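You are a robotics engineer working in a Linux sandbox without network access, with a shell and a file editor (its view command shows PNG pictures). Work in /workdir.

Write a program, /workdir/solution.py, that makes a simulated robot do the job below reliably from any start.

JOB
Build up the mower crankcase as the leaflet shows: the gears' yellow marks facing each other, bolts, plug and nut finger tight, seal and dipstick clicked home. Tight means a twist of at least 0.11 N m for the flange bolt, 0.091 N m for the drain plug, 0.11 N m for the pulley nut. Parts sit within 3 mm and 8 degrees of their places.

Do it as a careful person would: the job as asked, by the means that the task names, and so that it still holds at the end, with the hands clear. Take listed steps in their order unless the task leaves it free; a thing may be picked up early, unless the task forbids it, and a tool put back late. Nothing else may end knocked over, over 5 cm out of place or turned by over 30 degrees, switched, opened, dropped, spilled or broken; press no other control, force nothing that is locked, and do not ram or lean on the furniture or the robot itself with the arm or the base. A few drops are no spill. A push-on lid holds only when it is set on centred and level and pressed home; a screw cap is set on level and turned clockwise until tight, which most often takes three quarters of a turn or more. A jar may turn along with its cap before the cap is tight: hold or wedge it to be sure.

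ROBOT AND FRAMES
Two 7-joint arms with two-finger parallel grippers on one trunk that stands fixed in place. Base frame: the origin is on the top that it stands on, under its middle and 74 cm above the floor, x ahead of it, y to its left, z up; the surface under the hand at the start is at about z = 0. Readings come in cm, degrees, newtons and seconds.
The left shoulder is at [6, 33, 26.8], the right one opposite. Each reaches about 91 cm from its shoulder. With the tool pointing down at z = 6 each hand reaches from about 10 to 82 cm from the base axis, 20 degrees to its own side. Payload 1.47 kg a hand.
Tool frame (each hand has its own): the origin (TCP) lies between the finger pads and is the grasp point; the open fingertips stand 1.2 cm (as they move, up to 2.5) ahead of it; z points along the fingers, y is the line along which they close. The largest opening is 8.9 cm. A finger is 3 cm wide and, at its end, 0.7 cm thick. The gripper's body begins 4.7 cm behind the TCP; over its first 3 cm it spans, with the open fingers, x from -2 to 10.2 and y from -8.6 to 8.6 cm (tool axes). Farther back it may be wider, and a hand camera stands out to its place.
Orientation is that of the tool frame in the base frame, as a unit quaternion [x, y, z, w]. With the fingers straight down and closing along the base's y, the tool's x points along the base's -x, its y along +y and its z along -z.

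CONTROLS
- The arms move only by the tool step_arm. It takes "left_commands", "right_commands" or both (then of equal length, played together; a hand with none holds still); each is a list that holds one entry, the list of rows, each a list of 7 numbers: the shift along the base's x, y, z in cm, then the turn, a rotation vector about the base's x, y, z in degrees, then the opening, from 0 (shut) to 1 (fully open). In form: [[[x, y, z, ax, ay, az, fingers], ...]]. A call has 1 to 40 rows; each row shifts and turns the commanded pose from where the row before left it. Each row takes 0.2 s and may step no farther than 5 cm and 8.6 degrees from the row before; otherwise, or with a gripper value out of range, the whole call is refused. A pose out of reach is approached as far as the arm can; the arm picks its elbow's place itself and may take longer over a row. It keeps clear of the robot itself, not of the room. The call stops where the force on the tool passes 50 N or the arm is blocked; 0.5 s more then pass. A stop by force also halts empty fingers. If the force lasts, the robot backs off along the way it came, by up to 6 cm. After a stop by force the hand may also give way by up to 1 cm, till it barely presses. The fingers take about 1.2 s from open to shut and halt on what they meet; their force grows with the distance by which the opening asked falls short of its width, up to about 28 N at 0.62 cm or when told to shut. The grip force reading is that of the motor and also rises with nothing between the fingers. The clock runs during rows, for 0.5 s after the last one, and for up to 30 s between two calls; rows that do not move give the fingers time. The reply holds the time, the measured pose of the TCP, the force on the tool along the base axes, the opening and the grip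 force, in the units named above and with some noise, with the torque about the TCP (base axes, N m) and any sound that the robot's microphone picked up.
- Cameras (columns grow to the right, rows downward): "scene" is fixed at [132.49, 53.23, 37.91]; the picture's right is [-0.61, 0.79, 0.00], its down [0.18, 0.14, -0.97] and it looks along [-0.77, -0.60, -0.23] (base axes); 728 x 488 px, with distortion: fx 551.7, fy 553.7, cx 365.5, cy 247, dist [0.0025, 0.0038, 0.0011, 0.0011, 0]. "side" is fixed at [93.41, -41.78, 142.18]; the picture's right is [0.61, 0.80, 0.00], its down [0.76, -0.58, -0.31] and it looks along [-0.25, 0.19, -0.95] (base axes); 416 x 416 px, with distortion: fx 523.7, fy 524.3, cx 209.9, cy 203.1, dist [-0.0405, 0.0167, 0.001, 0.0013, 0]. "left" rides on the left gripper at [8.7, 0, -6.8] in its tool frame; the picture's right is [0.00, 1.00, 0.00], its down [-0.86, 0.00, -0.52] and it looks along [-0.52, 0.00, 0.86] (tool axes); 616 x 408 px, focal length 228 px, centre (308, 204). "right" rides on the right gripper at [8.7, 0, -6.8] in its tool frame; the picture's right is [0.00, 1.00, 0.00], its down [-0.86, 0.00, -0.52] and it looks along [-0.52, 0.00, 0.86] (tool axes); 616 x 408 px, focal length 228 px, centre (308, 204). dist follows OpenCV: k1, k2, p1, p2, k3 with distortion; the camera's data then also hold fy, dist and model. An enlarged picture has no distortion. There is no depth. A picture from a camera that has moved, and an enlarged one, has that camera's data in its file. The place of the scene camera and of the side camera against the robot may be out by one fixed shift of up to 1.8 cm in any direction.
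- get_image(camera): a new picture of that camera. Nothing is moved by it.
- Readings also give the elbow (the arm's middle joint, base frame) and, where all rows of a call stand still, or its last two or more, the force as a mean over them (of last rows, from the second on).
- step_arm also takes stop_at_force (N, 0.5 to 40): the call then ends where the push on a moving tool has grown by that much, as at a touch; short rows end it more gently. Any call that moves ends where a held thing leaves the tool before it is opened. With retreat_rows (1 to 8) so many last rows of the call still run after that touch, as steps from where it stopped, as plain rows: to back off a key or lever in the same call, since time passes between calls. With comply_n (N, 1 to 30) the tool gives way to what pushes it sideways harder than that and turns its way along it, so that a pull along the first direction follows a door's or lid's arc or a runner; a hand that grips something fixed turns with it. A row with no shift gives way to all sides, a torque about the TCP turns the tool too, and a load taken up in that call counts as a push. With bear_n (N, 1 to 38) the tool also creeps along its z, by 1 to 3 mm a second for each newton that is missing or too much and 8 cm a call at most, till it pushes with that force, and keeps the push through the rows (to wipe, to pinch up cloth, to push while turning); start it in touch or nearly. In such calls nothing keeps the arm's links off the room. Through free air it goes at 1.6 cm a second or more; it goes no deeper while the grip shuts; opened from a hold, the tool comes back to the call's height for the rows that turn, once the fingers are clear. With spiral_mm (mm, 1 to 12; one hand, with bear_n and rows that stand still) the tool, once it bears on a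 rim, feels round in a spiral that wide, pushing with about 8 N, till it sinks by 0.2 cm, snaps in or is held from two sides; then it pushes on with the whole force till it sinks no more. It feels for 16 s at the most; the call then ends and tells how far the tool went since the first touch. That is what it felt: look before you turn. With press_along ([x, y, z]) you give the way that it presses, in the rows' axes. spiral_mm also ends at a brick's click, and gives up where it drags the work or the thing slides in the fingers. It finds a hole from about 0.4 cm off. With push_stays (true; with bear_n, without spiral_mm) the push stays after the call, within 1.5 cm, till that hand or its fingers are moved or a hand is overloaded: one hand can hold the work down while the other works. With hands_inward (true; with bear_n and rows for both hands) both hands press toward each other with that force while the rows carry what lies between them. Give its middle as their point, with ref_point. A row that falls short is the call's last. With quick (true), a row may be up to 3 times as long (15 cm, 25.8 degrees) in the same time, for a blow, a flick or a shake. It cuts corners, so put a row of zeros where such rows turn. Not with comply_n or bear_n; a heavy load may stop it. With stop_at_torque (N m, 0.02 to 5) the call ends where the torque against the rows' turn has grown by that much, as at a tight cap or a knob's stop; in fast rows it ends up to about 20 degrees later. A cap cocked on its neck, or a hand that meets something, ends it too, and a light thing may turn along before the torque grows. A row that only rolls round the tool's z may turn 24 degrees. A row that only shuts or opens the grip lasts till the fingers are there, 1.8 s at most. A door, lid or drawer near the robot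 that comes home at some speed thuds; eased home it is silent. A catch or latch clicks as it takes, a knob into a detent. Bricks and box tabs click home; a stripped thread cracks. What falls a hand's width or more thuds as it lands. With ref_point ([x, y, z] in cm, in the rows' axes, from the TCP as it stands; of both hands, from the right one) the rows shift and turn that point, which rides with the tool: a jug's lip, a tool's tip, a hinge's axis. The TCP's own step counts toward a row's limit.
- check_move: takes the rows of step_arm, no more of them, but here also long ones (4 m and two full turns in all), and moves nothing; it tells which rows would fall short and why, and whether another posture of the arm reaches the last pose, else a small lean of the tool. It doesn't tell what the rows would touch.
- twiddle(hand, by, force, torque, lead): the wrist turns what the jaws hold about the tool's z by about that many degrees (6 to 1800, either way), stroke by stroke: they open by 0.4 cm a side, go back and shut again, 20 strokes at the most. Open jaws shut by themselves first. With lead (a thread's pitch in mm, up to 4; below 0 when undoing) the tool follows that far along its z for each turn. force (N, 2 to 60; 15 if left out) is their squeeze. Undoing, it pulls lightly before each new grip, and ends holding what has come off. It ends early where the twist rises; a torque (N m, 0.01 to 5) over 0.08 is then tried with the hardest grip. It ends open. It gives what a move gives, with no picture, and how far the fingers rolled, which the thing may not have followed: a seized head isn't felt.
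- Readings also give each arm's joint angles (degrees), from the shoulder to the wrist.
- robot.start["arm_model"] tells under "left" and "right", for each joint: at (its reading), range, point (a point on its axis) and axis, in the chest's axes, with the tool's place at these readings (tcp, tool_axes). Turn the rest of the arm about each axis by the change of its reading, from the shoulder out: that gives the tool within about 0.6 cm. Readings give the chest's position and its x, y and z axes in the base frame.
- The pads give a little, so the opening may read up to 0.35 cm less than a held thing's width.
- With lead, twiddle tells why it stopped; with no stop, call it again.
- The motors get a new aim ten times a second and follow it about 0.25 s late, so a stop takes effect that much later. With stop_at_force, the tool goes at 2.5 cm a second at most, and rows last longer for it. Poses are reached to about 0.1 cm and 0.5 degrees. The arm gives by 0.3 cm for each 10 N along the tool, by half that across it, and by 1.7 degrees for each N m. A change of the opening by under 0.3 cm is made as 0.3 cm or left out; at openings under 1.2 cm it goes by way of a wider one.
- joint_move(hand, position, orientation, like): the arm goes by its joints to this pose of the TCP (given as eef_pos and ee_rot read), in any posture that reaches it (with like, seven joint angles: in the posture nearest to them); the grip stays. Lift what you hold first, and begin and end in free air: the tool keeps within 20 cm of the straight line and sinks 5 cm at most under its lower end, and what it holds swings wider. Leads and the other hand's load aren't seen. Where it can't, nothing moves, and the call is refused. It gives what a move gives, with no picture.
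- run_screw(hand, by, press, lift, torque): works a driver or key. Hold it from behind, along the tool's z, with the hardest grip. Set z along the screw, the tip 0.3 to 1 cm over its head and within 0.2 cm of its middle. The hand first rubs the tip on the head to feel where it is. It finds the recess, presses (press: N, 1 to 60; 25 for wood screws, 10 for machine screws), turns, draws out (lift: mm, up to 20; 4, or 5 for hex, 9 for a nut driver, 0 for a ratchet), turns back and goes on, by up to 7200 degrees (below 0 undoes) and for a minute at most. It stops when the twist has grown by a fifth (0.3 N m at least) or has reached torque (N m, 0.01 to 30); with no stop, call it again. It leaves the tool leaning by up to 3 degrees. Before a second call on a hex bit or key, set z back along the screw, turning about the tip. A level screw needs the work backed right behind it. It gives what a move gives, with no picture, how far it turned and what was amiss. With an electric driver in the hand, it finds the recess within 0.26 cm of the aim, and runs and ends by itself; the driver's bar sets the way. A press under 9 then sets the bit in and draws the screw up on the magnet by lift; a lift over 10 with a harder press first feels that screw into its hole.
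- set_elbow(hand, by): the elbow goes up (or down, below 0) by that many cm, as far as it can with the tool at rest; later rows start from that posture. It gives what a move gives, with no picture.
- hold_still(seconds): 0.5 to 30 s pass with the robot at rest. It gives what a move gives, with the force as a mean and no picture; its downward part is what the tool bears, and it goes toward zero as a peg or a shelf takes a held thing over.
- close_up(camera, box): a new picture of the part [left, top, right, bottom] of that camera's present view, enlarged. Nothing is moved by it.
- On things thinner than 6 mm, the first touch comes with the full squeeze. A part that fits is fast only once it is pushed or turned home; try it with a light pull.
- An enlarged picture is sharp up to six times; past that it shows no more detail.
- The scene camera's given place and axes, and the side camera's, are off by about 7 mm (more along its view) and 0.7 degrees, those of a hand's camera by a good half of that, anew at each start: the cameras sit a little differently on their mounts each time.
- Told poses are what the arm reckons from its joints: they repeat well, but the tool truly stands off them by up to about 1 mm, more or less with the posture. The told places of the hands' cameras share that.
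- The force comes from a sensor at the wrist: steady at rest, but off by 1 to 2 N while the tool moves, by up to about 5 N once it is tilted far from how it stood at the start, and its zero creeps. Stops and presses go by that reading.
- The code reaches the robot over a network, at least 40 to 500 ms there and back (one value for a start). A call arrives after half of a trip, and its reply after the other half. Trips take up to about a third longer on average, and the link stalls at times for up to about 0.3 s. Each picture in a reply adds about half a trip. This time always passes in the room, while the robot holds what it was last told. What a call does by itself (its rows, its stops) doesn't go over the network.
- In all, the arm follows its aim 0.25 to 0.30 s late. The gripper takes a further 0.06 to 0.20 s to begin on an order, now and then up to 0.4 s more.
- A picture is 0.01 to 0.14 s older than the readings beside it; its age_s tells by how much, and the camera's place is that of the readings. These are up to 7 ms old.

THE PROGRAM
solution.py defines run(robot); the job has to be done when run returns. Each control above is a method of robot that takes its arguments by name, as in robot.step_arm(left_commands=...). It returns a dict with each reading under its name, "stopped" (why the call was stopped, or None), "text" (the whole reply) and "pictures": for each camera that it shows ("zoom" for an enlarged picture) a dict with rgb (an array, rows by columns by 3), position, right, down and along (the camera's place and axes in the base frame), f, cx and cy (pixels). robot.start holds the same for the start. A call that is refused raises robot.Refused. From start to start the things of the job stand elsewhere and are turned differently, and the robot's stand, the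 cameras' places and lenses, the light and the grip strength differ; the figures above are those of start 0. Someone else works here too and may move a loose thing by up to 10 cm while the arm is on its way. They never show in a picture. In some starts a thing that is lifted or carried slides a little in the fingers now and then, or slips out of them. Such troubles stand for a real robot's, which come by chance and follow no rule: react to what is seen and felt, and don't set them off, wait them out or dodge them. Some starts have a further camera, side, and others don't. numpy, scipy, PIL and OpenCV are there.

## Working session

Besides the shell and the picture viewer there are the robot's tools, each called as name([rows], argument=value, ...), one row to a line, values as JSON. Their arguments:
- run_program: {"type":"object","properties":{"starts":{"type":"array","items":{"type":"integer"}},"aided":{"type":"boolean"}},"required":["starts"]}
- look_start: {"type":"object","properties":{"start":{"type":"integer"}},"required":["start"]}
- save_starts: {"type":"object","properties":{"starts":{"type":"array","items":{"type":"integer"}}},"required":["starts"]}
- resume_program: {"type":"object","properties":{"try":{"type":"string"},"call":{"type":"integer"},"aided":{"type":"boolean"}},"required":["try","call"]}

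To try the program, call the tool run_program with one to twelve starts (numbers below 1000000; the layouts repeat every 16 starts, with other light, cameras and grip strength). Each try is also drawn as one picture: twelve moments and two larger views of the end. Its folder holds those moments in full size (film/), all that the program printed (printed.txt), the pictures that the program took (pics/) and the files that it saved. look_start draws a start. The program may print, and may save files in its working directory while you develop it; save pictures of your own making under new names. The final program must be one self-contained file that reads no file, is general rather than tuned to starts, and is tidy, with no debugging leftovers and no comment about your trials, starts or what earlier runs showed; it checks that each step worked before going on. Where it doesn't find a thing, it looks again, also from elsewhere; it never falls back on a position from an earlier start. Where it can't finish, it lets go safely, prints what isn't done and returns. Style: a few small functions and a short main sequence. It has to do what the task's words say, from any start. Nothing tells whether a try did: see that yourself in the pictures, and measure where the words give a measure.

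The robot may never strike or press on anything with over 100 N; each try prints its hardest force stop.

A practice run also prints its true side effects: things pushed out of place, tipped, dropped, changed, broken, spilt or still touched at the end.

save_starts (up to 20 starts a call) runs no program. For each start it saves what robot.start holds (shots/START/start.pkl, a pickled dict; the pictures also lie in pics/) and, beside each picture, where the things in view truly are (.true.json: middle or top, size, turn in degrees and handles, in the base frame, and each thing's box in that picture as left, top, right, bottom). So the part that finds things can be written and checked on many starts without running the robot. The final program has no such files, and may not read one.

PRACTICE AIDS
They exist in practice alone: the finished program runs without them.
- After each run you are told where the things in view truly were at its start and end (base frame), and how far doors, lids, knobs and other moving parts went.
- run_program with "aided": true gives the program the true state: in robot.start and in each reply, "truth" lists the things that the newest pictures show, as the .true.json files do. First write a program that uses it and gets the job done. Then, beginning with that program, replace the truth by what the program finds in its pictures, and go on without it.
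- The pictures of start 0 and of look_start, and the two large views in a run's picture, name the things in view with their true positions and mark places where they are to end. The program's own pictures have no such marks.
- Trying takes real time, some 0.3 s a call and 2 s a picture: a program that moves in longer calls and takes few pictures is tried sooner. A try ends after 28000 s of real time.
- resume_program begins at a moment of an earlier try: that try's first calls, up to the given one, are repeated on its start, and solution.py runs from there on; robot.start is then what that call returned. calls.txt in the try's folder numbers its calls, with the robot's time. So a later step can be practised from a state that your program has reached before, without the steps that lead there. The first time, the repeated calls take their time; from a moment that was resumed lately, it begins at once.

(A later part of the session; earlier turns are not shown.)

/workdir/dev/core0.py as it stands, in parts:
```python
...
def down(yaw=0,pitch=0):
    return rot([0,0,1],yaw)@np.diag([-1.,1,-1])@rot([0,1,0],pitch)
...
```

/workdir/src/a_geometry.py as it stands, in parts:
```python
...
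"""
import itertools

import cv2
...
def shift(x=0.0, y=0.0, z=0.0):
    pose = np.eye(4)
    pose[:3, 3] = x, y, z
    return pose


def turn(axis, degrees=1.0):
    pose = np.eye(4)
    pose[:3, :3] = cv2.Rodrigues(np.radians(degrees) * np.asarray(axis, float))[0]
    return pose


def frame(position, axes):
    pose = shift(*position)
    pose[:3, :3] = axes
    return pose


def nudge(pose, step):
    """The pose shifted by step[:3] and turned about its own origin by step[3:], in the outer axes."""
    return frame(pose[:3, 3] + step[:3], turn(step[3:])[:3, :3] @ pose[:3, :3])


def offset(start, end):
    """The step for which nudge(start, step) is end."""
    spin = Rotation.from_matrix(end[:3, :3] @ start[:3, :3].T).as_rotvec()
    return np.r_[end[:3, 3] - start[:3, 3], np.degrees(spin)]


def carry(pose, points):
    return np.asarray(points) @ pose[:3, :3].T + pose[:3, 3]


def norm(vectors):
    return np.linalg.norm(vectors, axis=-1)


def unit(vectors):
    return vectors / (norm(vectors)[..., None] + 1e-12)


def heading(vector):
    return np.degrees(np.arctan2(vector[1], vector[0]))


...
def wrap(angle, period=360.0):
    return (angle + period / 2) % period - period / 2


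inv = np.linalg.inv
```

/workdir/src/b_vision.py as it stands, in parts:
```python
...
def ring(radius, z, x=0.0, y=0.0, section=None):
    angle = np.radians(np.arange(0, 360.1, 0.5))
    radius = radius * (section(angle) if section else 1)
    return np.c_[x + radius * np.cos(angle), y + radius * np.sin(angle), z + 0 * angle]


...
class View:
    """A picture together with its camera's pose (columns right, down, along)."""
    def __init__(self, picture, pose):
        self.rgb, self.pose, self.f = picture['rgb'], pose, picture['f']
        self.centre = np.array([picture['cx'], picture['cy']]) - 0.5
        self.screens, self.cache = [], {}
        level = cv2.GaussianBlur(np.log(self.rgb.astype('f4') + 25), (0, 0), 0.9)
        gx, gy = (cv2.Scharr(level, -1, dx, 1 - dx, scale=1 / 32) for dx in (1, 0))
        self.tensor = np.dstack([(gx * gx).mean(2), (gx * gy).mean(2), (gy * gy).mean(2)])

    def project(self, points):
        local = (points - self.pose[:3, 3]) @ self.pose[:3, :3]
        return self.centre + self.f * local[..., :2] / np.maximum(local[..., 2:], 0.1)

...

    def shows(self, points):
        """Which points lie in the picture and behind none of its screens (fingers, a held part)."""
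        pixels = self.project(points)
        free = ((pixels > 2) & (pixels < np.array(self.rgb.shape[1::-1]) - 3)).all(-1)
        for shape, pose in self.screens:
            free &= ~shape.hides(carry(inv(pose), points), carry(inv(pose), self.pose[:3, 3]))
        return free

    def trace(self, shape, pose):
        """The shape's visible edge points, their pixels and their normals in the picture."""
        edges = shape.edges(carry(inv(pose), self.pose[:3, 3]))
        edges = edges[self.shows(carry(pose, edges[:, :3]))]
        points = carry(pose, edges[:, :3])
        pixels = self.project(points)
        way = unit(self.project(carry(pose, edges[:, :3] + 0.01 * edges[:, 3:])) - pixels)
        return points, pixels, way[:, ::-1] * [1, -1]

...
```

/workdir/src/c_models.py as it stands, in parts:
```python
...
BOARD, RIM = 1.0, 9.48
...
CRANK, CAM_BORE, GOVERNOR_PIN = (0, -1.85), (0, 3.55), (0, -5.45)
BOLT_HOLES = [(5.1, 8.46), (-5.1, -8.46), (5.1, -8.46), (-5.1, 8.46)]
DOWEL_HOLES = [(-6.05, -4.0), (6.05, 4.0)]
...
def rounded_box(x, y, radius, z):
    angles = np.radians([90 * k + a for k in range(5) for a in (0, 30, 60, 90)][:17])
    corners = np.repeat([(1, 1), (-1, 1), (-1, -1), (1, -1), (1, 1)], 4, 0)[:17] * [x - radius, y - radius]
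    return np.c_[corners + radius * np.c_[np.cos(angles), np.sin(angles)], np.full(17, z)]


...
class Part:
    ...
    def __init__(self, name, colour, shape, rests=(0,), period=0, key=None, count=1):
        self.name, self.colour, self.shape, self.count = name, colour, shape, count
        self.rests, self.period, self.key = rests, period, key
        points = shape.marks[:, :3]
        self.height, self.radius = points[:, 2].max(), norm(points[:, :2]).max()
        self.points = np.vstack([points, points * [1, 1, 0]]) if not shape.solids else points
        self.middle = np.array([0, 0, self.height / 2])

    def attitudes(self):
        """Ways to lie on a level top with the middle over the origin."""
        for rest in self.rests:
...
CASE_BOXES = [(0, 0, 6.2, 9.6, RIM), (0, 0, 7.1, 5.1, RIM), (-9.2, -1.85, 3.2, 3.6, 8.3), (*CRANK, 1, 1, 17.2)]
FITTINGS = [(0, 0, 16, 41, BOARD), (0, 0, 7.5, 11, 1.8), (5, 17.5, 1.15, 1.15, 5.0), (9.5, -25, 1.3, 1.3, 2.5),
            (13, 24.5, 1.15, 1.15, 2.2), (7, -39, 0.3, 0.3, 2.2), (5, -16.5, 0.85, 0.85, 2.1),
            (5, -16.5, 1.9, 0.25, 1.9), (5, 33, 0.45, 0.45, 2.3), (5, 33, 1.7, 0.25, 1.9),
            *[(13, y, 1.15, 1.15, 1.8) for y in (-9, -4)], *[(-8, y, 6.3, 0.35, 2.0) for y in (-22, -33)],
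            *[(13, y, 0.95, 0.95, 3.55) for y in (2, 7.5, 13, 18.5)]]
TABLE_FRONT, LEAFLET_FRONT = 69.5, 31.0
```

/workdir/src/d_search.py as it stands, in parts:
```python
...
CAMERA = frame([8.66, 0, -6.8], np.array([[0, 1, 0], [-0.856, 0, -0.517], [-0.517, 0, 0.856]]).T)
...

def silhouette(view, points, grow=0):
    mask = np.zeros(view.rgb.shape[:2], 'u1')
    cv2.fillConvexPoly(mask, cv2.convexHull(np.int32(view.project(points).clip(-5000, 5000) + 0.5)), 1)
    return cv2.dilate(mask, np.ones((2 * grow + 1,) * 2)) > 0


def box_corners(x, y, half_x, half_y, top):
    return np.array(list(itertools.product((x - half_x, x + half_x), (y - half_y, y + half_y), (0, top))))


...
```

View /tmp/m.png

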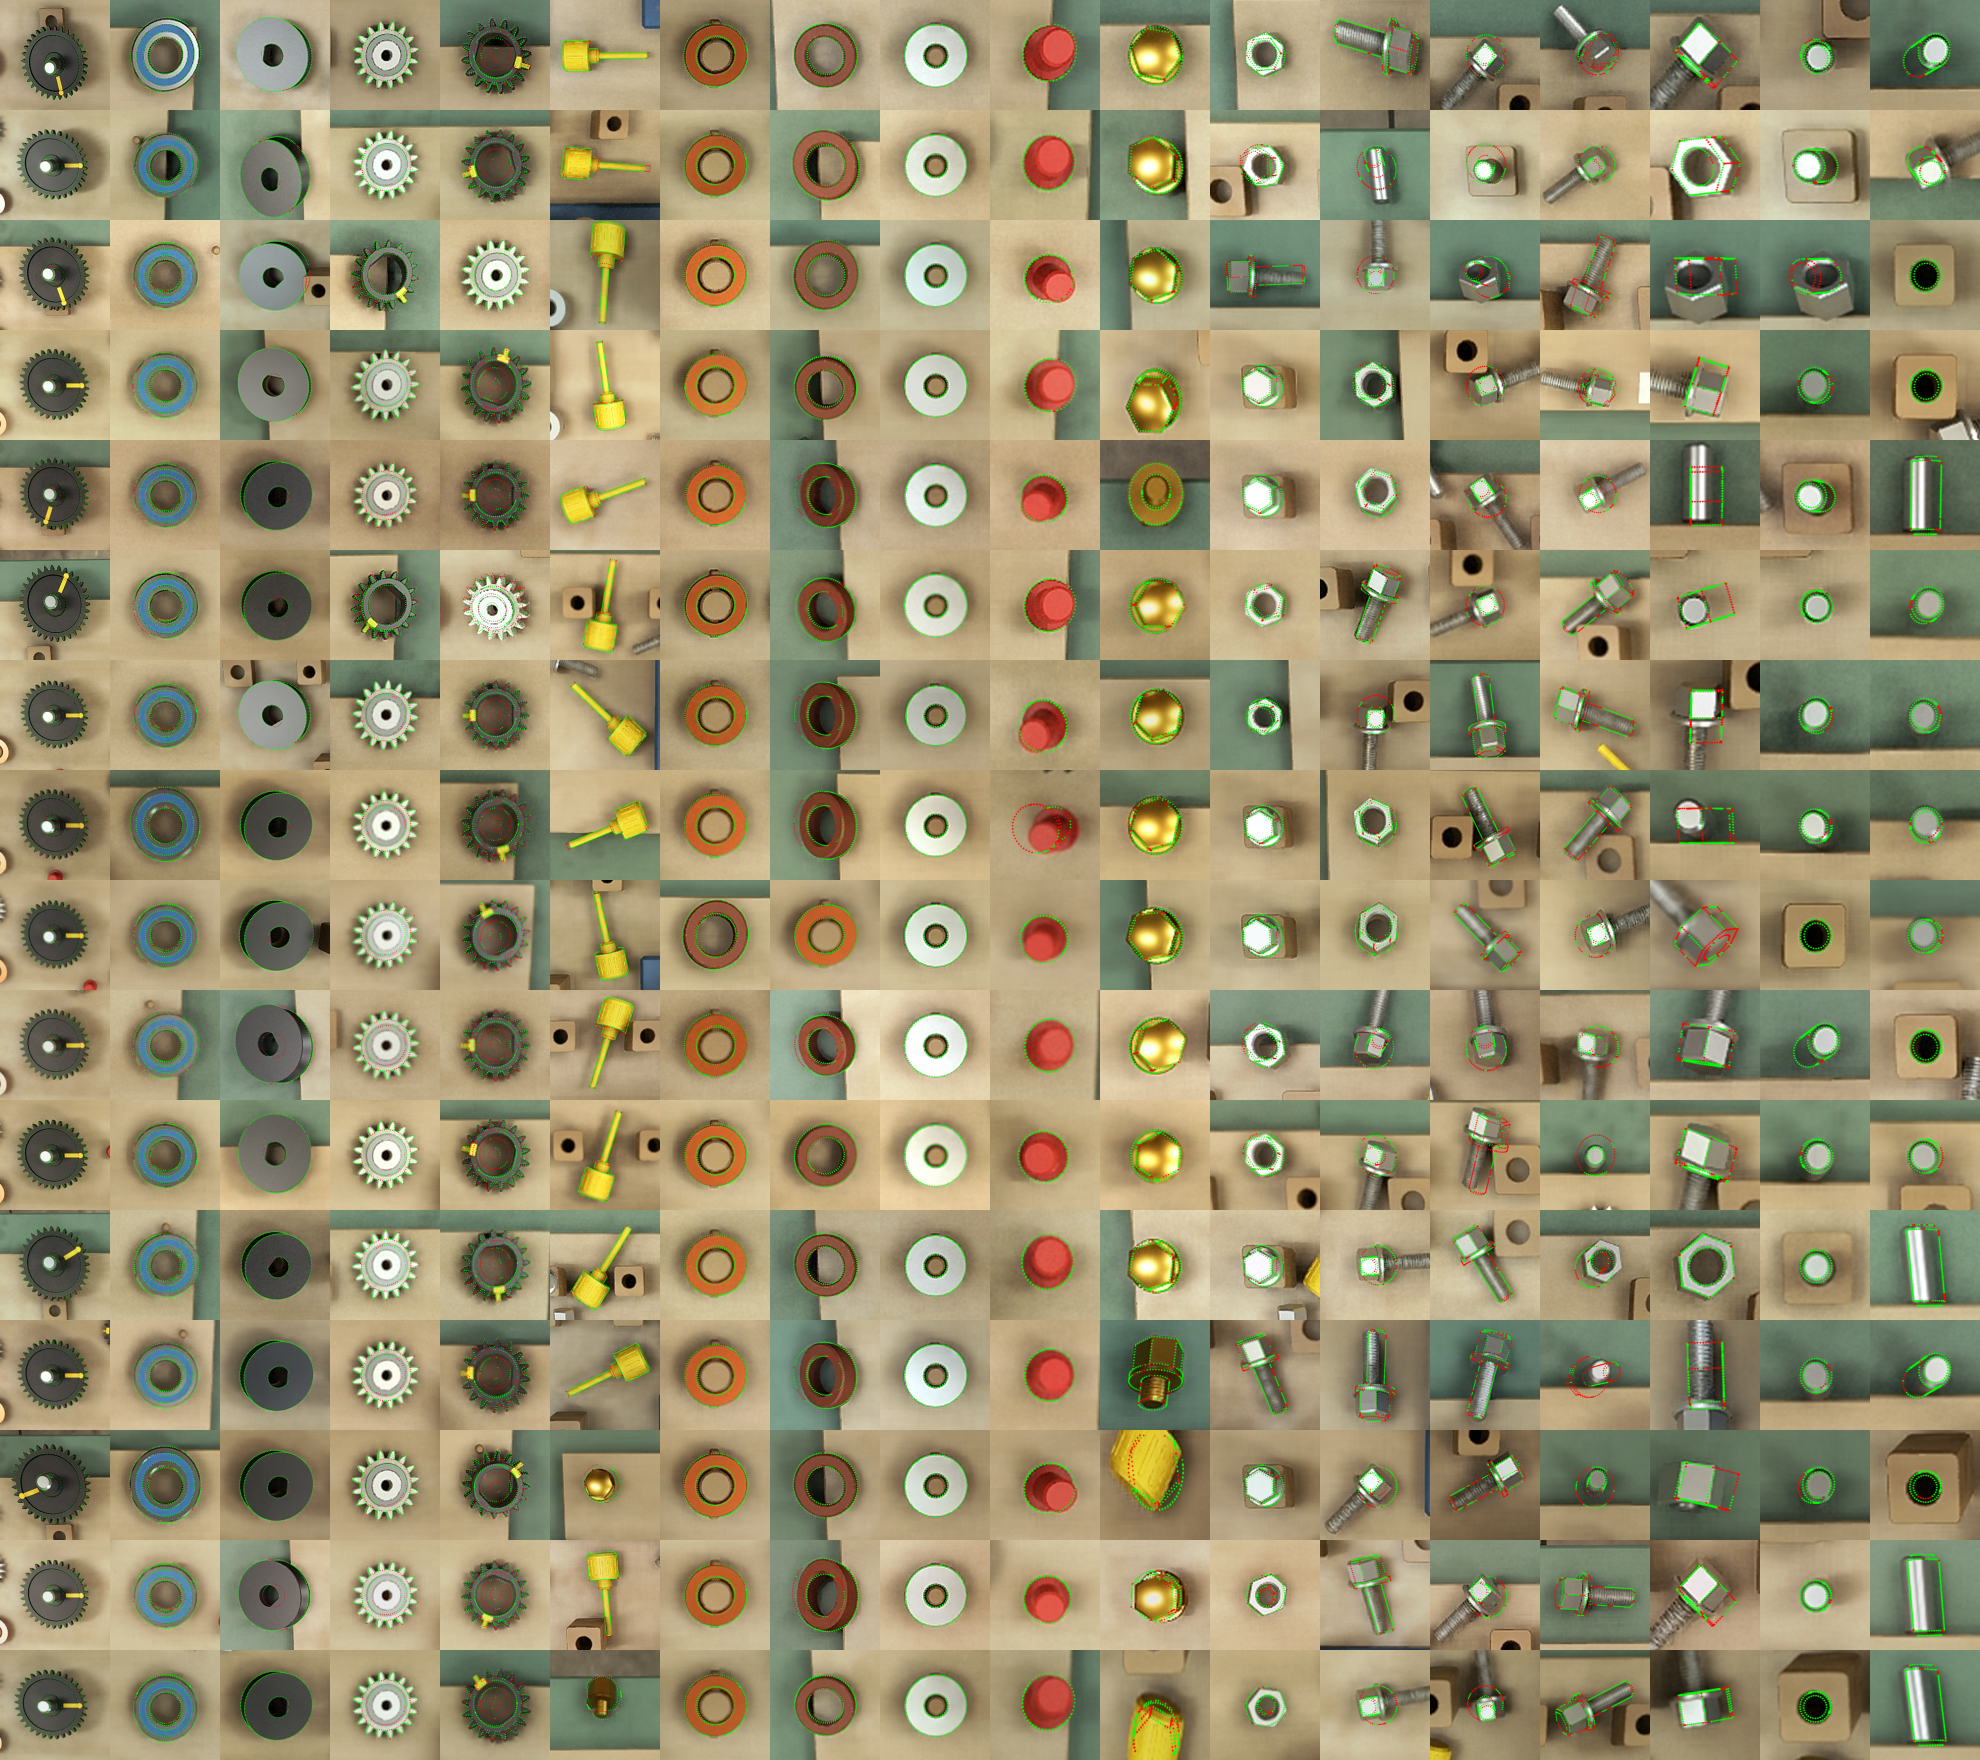

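```bash
cd /workdir && df -h /workdir | tail -1 && du -sh runs data && python3 - <<'EOF'
s=open('/workdir/src/b_vision.py').read()
s=s.replace("        self.screens, self.cache = [], {}\n","        self.blind, self.cache = np.zeros(self.rgb.shape[:2], 'u1'), {}\n")
a=s.index("    def shows(self"); b=s.index("    def trace(self")
s=s[:a]+'''    def silhouette(self, points, grow=0):
        """Mask of the convex hull round the points."""
        corners = cv2.convexHull(np.int32(self.project(points).clip(-5000, 5000) + 0.5))
        mask = cv2.fillConvexPoly(np.zeros_like(self.blind), corners, 1)
        return cv2.dilate(mask, np.ones((2 * grow + 1,) * 2)) > 0

    def shows(self, points):
        """Which points lie in the picture and outside its blind part (fingers, a held thing)."""
        pixels, corner = self.project(points), np.array(self.blind.shape[::-1]) - 3
        u, v = np.int32(np.clip(pixels, 0, corner)).T
        return ((pixels > 2) & (pixels < corner)).all(-1) & (self.blind[v, u] == 0)

'''+s[b:]
open('/workdir/src/b_vision.py','w').write(s)
s=open('/workdir/src/d_search.py').read()
a=s.index("def silhouette("); b=s.index("def box_corners")
s=s[:a]+s[b:]
s=s.replace("silhouette(view, ","view.silhouette(")
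open('/workdir/src/d_search.py','w').write(s)
EOF
cat > src/e_hand.py <<'EOF'


# ---------------------------------------------------------------- hands and the room they need

FULL_GAP = 8.88


class Failure(Exception):
    """A step did not work; the message tells what was seen or felt."""


def fingertip(gap):
    """How far the fingertips stand ahead of the TCP at this opening."""
    return 5.5 * np.sqrt(1 - ((gap - 1.79) / 11) ** 2) - 3.0


def skin(x, y, z, spacing):
    """Points on the faces of the box with these ranges."""
    axes = [np.linspace(low, high, int(np.ceil(abs(high - low) / spacing)) + 1) for low, high in (x, y, z)]
    grid = np.stack(np.meshgrid(*axes, indexing='ij'), -1)
    outer = np.ones(grid.shape[:3], bool)
    outer[1:-1, 1:-1, 1:-1] = False
    return grid[outer]


PAD = np.vstack([skin((-1.25, 1.25), (0, 0.7), (-0.3, 0), 0.3), skin((-1.55, 1.55), (0, 0.7), (-3.9, -0.3), 0.35)])
FINGER = [PAD, skin((-0.9, 0.9), (0.7, 1.15), (-3.9, -0.9), 0.5), skin((-1.5, 1.5), (0.1, 1.7), (-5.2, -3.9), 0.6),
          skin((-1.5, 1.5), (0.1, 3.4), (-6.0, -5.2), 0.7), skin((-1.0, 1.0), (0.1, 4.4), (-8.0, -6.0), 0.8)]
BODY = np.vstack([skin((-2.3, 3.6), (-5.3, 5.3), (-8, -4.6), 0.8), skin((-6, 5), (-5.3, 5.3), (-28, -7.8), 1.5),
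                  skin((7.5, 12), (-2.6, 2.6), (-11, -5.8), 1.0)])


def fingers(gap):
    """The pieces of both fingers, as points in the tool's frame."""
    return [(piece + [0, gap / 2, fingertip(gap)]) * [1, side, 1] for side in (1, -1) for piece in FINGER]


def gripper(*gaps):
    return np.vstack([BODY, *(piece for gap in gaps for piece in fingers(gap))])


class Relief:
    """Height of whatever stands at each spot round the case."""
    CELL, CORNER = 0.1, np.array([-45, -75])

    def __init__(self, case):
        self.to_case = inv(case)
        x, y = np.mgrid[:800, :1500] * self.CELL + self.CORNER[:, None, None]
        self.height = np.clip((LEAFLET_FRONT + 1 - case[0, 3] - x) * 2.5, 0, 30) * (np.abs(y + case[1, 3]) < 28)
        self.height = self.height.astype('f4')
        for box in FITTINGS + CASE_BOXES[2:3]:
            self.add(box_corners(*box))
        self.add(rounded_box(5.42, 8.77, 2.87, RIM))
        self.add(rounded_box(4.7, 8.05, 2.15, 7.0), replace=True)
        for centre, steps in [*[(hole, [(1.1, RIM)]) for hole in BOLT_HOLES + DOWEL_HOLES],
                              (CRANK, CRANK_STEPS), (GOVERNOR_PIN, [(0.8, 7.6), (0.3, 10.25)])]:
            for radius, top in steps:
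                self.add(ring(radius, top, *centre))

    def add(self, points, replace=False):
        """Raises the convex hull of the points (in the case's frame) to the highest of them."""
        cells = np.int32((points[:, 1::-1] - self.CORNER[::-1]) / self.CELL + 0.5)
        inside = cv2.fillConvexPoly(np.zeros(self.height.shape, 'u1'), cv2.convexHull(cells), 1) > 0
        self.height[inside] = np.maximum(self.height[inside] * (not replace), points[:, 2].max())

    def with_parts(self, placed):
        """A copy in which these (part, pose) pairs stand too."""
        relief = copy.copy(self)
        relief.height = self.height.copy()
        for part, pose in placed:
            for piece in part.pieces:
                relief.add(carry(self.to_case @ pose, piece))
        return relief

    def above(self, points):
        """How high each of the points (in the base frame) is above what stands there."""
        x, y, z = np.moveaxis(carry(self.to_case, points) - [*self.CORNER, 0], -1, 0)
        return z - self.height[np.int32(x / self.CELL + 0.5).clip(0, 799), np.int32(y / self.CELL + 0.5).clip(0, 1499)]

    def clearance(self, pose, points):
        return self.above(carry(pose, points)).min()


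def downward(position, yaw, pitch=0.0):
    """Tool pose with the fingers down; at yaw 0 the camera is on the robot's side."""
    return shift(*position) @ turn(Z, yaw) @ turn(Y, 180 + pitch)


class Hand:
    """One arm with its gripper and camera."""

    def __init__(self, robot, name, readings):
        self.robot, self.name, self.readings = robot, name, readings
        self.side = 1 if name == 'left' else -1
        self.model = {key: np.array(value) for key, value in robot.start['arm_model'][name].items()}
        self.aim, self.opening = self.pose, FULL_GAP
        self.camera, self.wood = CAMERA, None
        self.load = None

    @property
    def pose(self):
        return frame(self.reading('eef_pos'), Rotation.from_quat(self.reading('ee_rot')).as_matrix())

    @property
    def gap(self):
        return float(self.reading('finger_gap'))

    def reading(self, key):
        return np.array(self.readings[f'{self.name}_{key}'])

    def call(self, control, **arguments):
        try:
            reply = getattr(self.robot, control)(**arguments)
        except self.robot.Refused as refusal:
            raise Failure(f'{control} was refused: {refusal}')
        self.readings.update(reply)
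        return reply

    def forward(self, joints):
        """The tool's pose, and a point and the axis of each joint, at these joint angles."""
        chain, points, axes = shift(*self.robot.start['chest position']), [], []
        for point, axis, angle in zip(self.model['point'], self.model['axis'], joints - self.model['at']):
            points.append(carry(chain, point))
            axes.append(chain[:3, :3] @ axis)
            spin = turn(unit(axis), angle)
            chain = chain @ shift(*(point - spin[:3, :3] @ point)) @ spin
        return chain @ frame(self.model['tcp'], self.model['tool_axes'].T), np.array(points), np.array(axes)

    def joints_for(self, pose):
        """Joint angles that reach the pose with the elbow high and off the leaflet, or None."""
        bearing = heading(pose[:2, 3] - 20 * pose[:2, 2] - self.model['point'][0, :2])
        joints = np.array([-self.side * bearing, 20, 0, 85, 0, 75, 0])
        joints[6] = self.side * wrap(heading(self.forward(joints)[0][:3, 1]) - heading(pose[:3, 1])) * -1
        for _ in range(25):
            reached, points, axes = self.forward(joints)
            error = offset(reached, pose) * [1, 1, 1, 0.35, 0.35, 0.35]
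            if np.abs(error).max() < 0.03:
                joints[6] = wrap(joints[6])
                fits = joints[1] < (61 if joints[0] > 10 else 75) and joints[3] > 28 and abs(joints[6]) < 168
                return joints if fits and -90 < joints[5] < 170 and abs(joints[4]) < 165 else None
            slopes = np.vstack([np.cross(axes, reached[:3, 3] - points).T, 20 * axes.T]) * [1, 1, 0, 1, 1, 1, 1]
            step = np.degrees(slopes.T @ np.linalg.solve(slopes @ slopes.T + np.eye(6), error))
            joints = joints + step / max(1, np.abs(step).max() / 25)
        return None

    def points(self):
        """The gripper and what it holds, as points in the tool's frame."""
        held = [carry(self.load[1], self.load[0].points)] if self.load else []
        return np.vstack([gripper(self.gap), *held])

    def rows(self, rows, **options):
        """Plays rows of shifts and turns; tells why the call stopped, if it did."""
        for first in range(0, len(rows), 40):
            commands = [[*map(float, row), float(self.opening / FULL_GAP)] for row in rows[first:first + 40]]
            stopped = self.call('step_arm', **{f'{self.name}_commands': [commands]}, **options)['stopped']
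            if stopped or 'bear_n' in options:
                self.aim = self.pose
                return stopped
            for row in commands:
                self.aim = nudge(self.aim, row[:6])
        return None

    def move(self, goal, pace=4.0, rest=1, **options):
        """Straight to the goal, pace cm a row; tells why the call stopped, if it did."""
        step = offset(self.aim, goal)
        count = int(max(norm(step[:3]) / pace, norm(step[3:]) / 8)) + 1
        return self.rows([step / count] * count + [np.zeros(6)] * rest, **options)

    def go(self, goal, pace=4.0, rest=1):
        stopped = self.move(goal, pace, rest)
        if stopped:
            raise Failure(f'the {self.name} arm stopped: {stopped}')

    def grip(self, opening):
        self.opening = float(np.clip(opening, 0, FULL_GAP))
        self.rows([np.zeros(6)])

    def swing(self, goal, joints):
        quaternion = Rotation.from_matrix(goal[:3, :3]).as_quat()
        stopped = self.call('joint_move', hand=self.name, position=goal[:3, 3].tolist(),
                            orientation=quaternion.tolist(), like=joints.tolist())['stopped']
        self.aim = self.pose if stopped else goal
        if stopped:
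            raise Failure(f'the {self.name} arm stopped: {stopped}')

    def travel(self, goal, relief):
        """To the goal through free air: up as far as needed, across, and down."""
        points, now = self.points(), self.aim
        for level in np.arange(min(now[2, 3], goal[2, 3]), 45, 2.0):
            start, end = (shift(z=max(level - pose[2, 3], 0)) @ pose for pose in (now, goal))
            first, last = self.joints_for(start), self.joints_for(end)
            first = self.reading('joint angles') if first is None or start is now else first
            if last is None:
                break
            path = [self.forward(joints)[0] for joints in np.linspace(first, last, 24)]
            if min(relief.clearance(pose, points) for pose in path) > 1.5:
                if start[2, 3] > now[2, 3] + 0.05:
                    self.go(start, rest=0)
                if np.abs(last - first).max() < 20:
                    self.go(end, rest=0)
                else:
                    self.swing(end, last)
                return self.go(goal)
        raise Failure(f'the {self.name} arm finds no free way')

    def look(self, points=None, margin=0.6):
        """A picture from this hand, enlarged round the points (base frame) if any are given."""
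        pose = self.pose @ self.camera
        if points is None:
            view = View(self.call('get_image', camera=self.name)['pictures'][self.name], pose)
        else:
            whole = self.robot.start['pictures'][self.name]
            local, size = carry(inv(pose), points), np.array(whole['rgb'].shape[1::-1])
            pixels = [whole['cx'], whole['cy']] + whole['f'] * local[:, :2] / local[:, 2:].clip(1)
            half = np.maximum(np.ptp(pixels, axis=0) / 2 + margin * whole['f'] / local[:, 2].min(), size / 12)
            middle = np.clip((pixels.min(0) + pixels.max(0)) / 2, size / 12, size * 11 / 12)
            box = np.int32(np.clip([middle - half, middle + half], 0, size)).ravel().tolist()
            view = View(self.call('close_up', camera=self.name, box=box)['pictures']['zoom'], pose)
        for piece in fingers(self.gap):
            view.blind |= view.silhouette(carry(self.pose, piece), 2)
        view.wood = self.wood
        return view
EOF
python3 - <<'EOF'
s=open('/workdir/src/a_geometry.py').read()
s=s.replace("import itertools\n","import copy\nimport itertools\n")
open('/workdir/src/a_geometry.py','w').write(s)
s=open('/workdir/src/c_models.py').read()
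s=s.replace("BOLT_HOLES = [","CRANK_STEPS = [(1.4, 7.63), (1.1, 9.4), (1.0, 13.5), (0.8, 15.5), (0.5, 17.15)]\nBOLT_HOLES = [",1)
s=s.replace("""        self.middle = np.array([0, 0, self.height / 2])
""","""        self.middle = np.array([0, 0, self.height / 2])
        levels = np.unique(points[:, 2].round(2))
        self.pieces = [self.points]
""")
open('/workdir/src/c_models.py','w').write(s)
EOF
cat > /tmp/g.py <<'EOF'
import sys; sys.path.insert(0,'/workdir/dev')
from lib import *
class R: start=pickle.load(open('/workdir/shots/0/start.pkl','rb'))
rd=dict(R.start)
for n in ('left','right'):
    h=Hand(R,n,rd); print(offset(h.forward(h.reading('joint angles'))[0],h.pose).round(2))
    for pos,yaw,p in (((49,0,24),0,0),((49,0,24),90,0),((49,0,24),180,0),((49,0,24),270,0),((66.5,0,2.5),180,0),((68,0,2.5),180,0),((66,0,12),180,0),((54.6,-18.5*h.side,14),180,0),((54.6,-13.5*h.side,19),180,0),((50,0,24),90,45),((50,0,24),90,-45),((50,0,24),90,90),((50,0,24),90,-90)):
        t=time.time(); q=h.joints_for(downward(pos,yaw,p)); print(n,pos,yaw,p,None if q is None else q.round(),round((time.time()-t)*1e3))
t=time.time(); rl=Relief(shift(49.5,-10)); print(time.time()-t,len(gripper(3)))
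EOF
python3 /tmp/g.py
```

```text
/dev/vda        252G  2.4G   79G   3% /
649M	runs
208M	data
[0.03 0.05 0.   0.04 0.01 0.05]
left (49, 0, 24) 0 0 [  37.   13.    0.   98.   -0.   68. -142.] 2
left (49, 0, 24) 90 0 [ 37.  13.   0.  98.  -0.  68. -52.] 1
left (49, 0, 24) 180 0 [38. 13.  0. 98. -0. 68. 38.] 1
left (49, 0, 24) 270 0 [ 38.  13.   0.  98.  -0.  68. 128.] 1
left (66.5, 0, 2.5) 180 0 [29. 59.  0. 61. -0. 60. 29.] 2
left (68, 0, 2.5) 180 0 None 2
left (66, 0, 12) 180 0 [29. 51.  0. 59. -0. 70. 29.] 1
left (54.6, -18.5, 14) 180 0 [47. 61.  0. 39. -0. 81. 47.] 2
left (54.6, -13.5, 19) 180 0 [44. 45.  0. 57. -0. 77. 44.] 1
left (50, 0, 24) 90 45 [  24.    5.    0.  120.   57.   50. -102.] 3
left (50, 0, 24) 90 -45 [ 50.  49.   0.  48. -30. 117. -45.] 1
left (50, 0, 24) 90 90 [  12.   18.    0.  126.  100.   83. -144.] 2
left (50, 0, 24) 90 -90 None 8
[-0.01 -0.05 -0.01 -0.09  0.1  -0.01]
right (49, 0, 24) 0 0 [  37.   13.    0.   98.   -0.   68. -142.] 1
right (49, 0, 24) 90 0 [ 38.  13.   0.  98.  -0.  68. 128.] 1
right (49, 0, 24) 180 0 [38. 13.  0. 98. -0. 68. 38.] 1
right (49, 0, 24) 270 0 [ 37.  13.   0.  98.  -0.  68. -52.] 1
right (66.5, 0, 2.5) 180 0 [29. 59.  0. 61. -0. 60. 29.] 2
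right (68, 0, 2.5) 180 0 None 2
right (66, 0, 12) 180 0 [29. 51.  0. 59. -0. 70. 29.] 1
right (54.6, 18.5, 14) 180 0 [47. 61.  0. 39. -0. 81. 47.] 2
right (54.6, 13.5, 19) 180 0 [44. 45.  0. 57. -0. 77. 44.] 2
right (50, 0, 24) 90 45 [ 50.  49.   0.  48. -30. 117. 135.] 1
right (50, 0, 24) 90 -45 [ 25.   5.   0. 120.  57.  50.  78.] 2
right (50, 0, 24) 90 90 None 8
right (50, 0, 24) 90 -90 [ 12.  18.   0. 126. 100.  83.  36.] 2
0.07483100891113281 2606
```

```bash
cd /workdir; ls; ls src dev data runs | head -120
```

```text
data
dev
pics
runs
shots
solution.py
src
start0
tmp
data:
inv0.pkl
inv1.pkl
inv10.pkl
inv11.pkl
inv12.pkl
inv13.pkl
inv14.pkl
inv15.pkl
inv2.pkl
inv3.pkl
inv4.pkl
inv5.pkl
inv6.pkl
inv7.pkl
inv8.pkl
inv9.pkl
survey0.pkl
survey1.pkl
survey10.pkl
survey11.pkl
survey12.pkl
survey13.pkl
survey14.pkl
survey15.pkl
survey2.pkl
survey3.pkl
survey4.pkl
survey5.pkl
survey6.pkl
survey7.pkl
survey8.pkl
survey9.pkl

dev:
core0.py
e1.py
e2.py
e3.py
e4.py
e5.py
lib.py
mont.py
t_inv.py
util.py

runs:
002_start0
003_start0
004_start0
004_start1
004_start10
004_start11
004_start2
004_start3
004_start4
004_start5
004_start6
004_start7
004_start8
004_start9
005_start1
005_start10
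005_start12
005_start13
005_start14
005_start15
005_start2
005_start6
005_start7
006_start0
007_start0

src:
a_geometry.py
b_vision.py
c_models.py
d_search.py
e_hand.py
```

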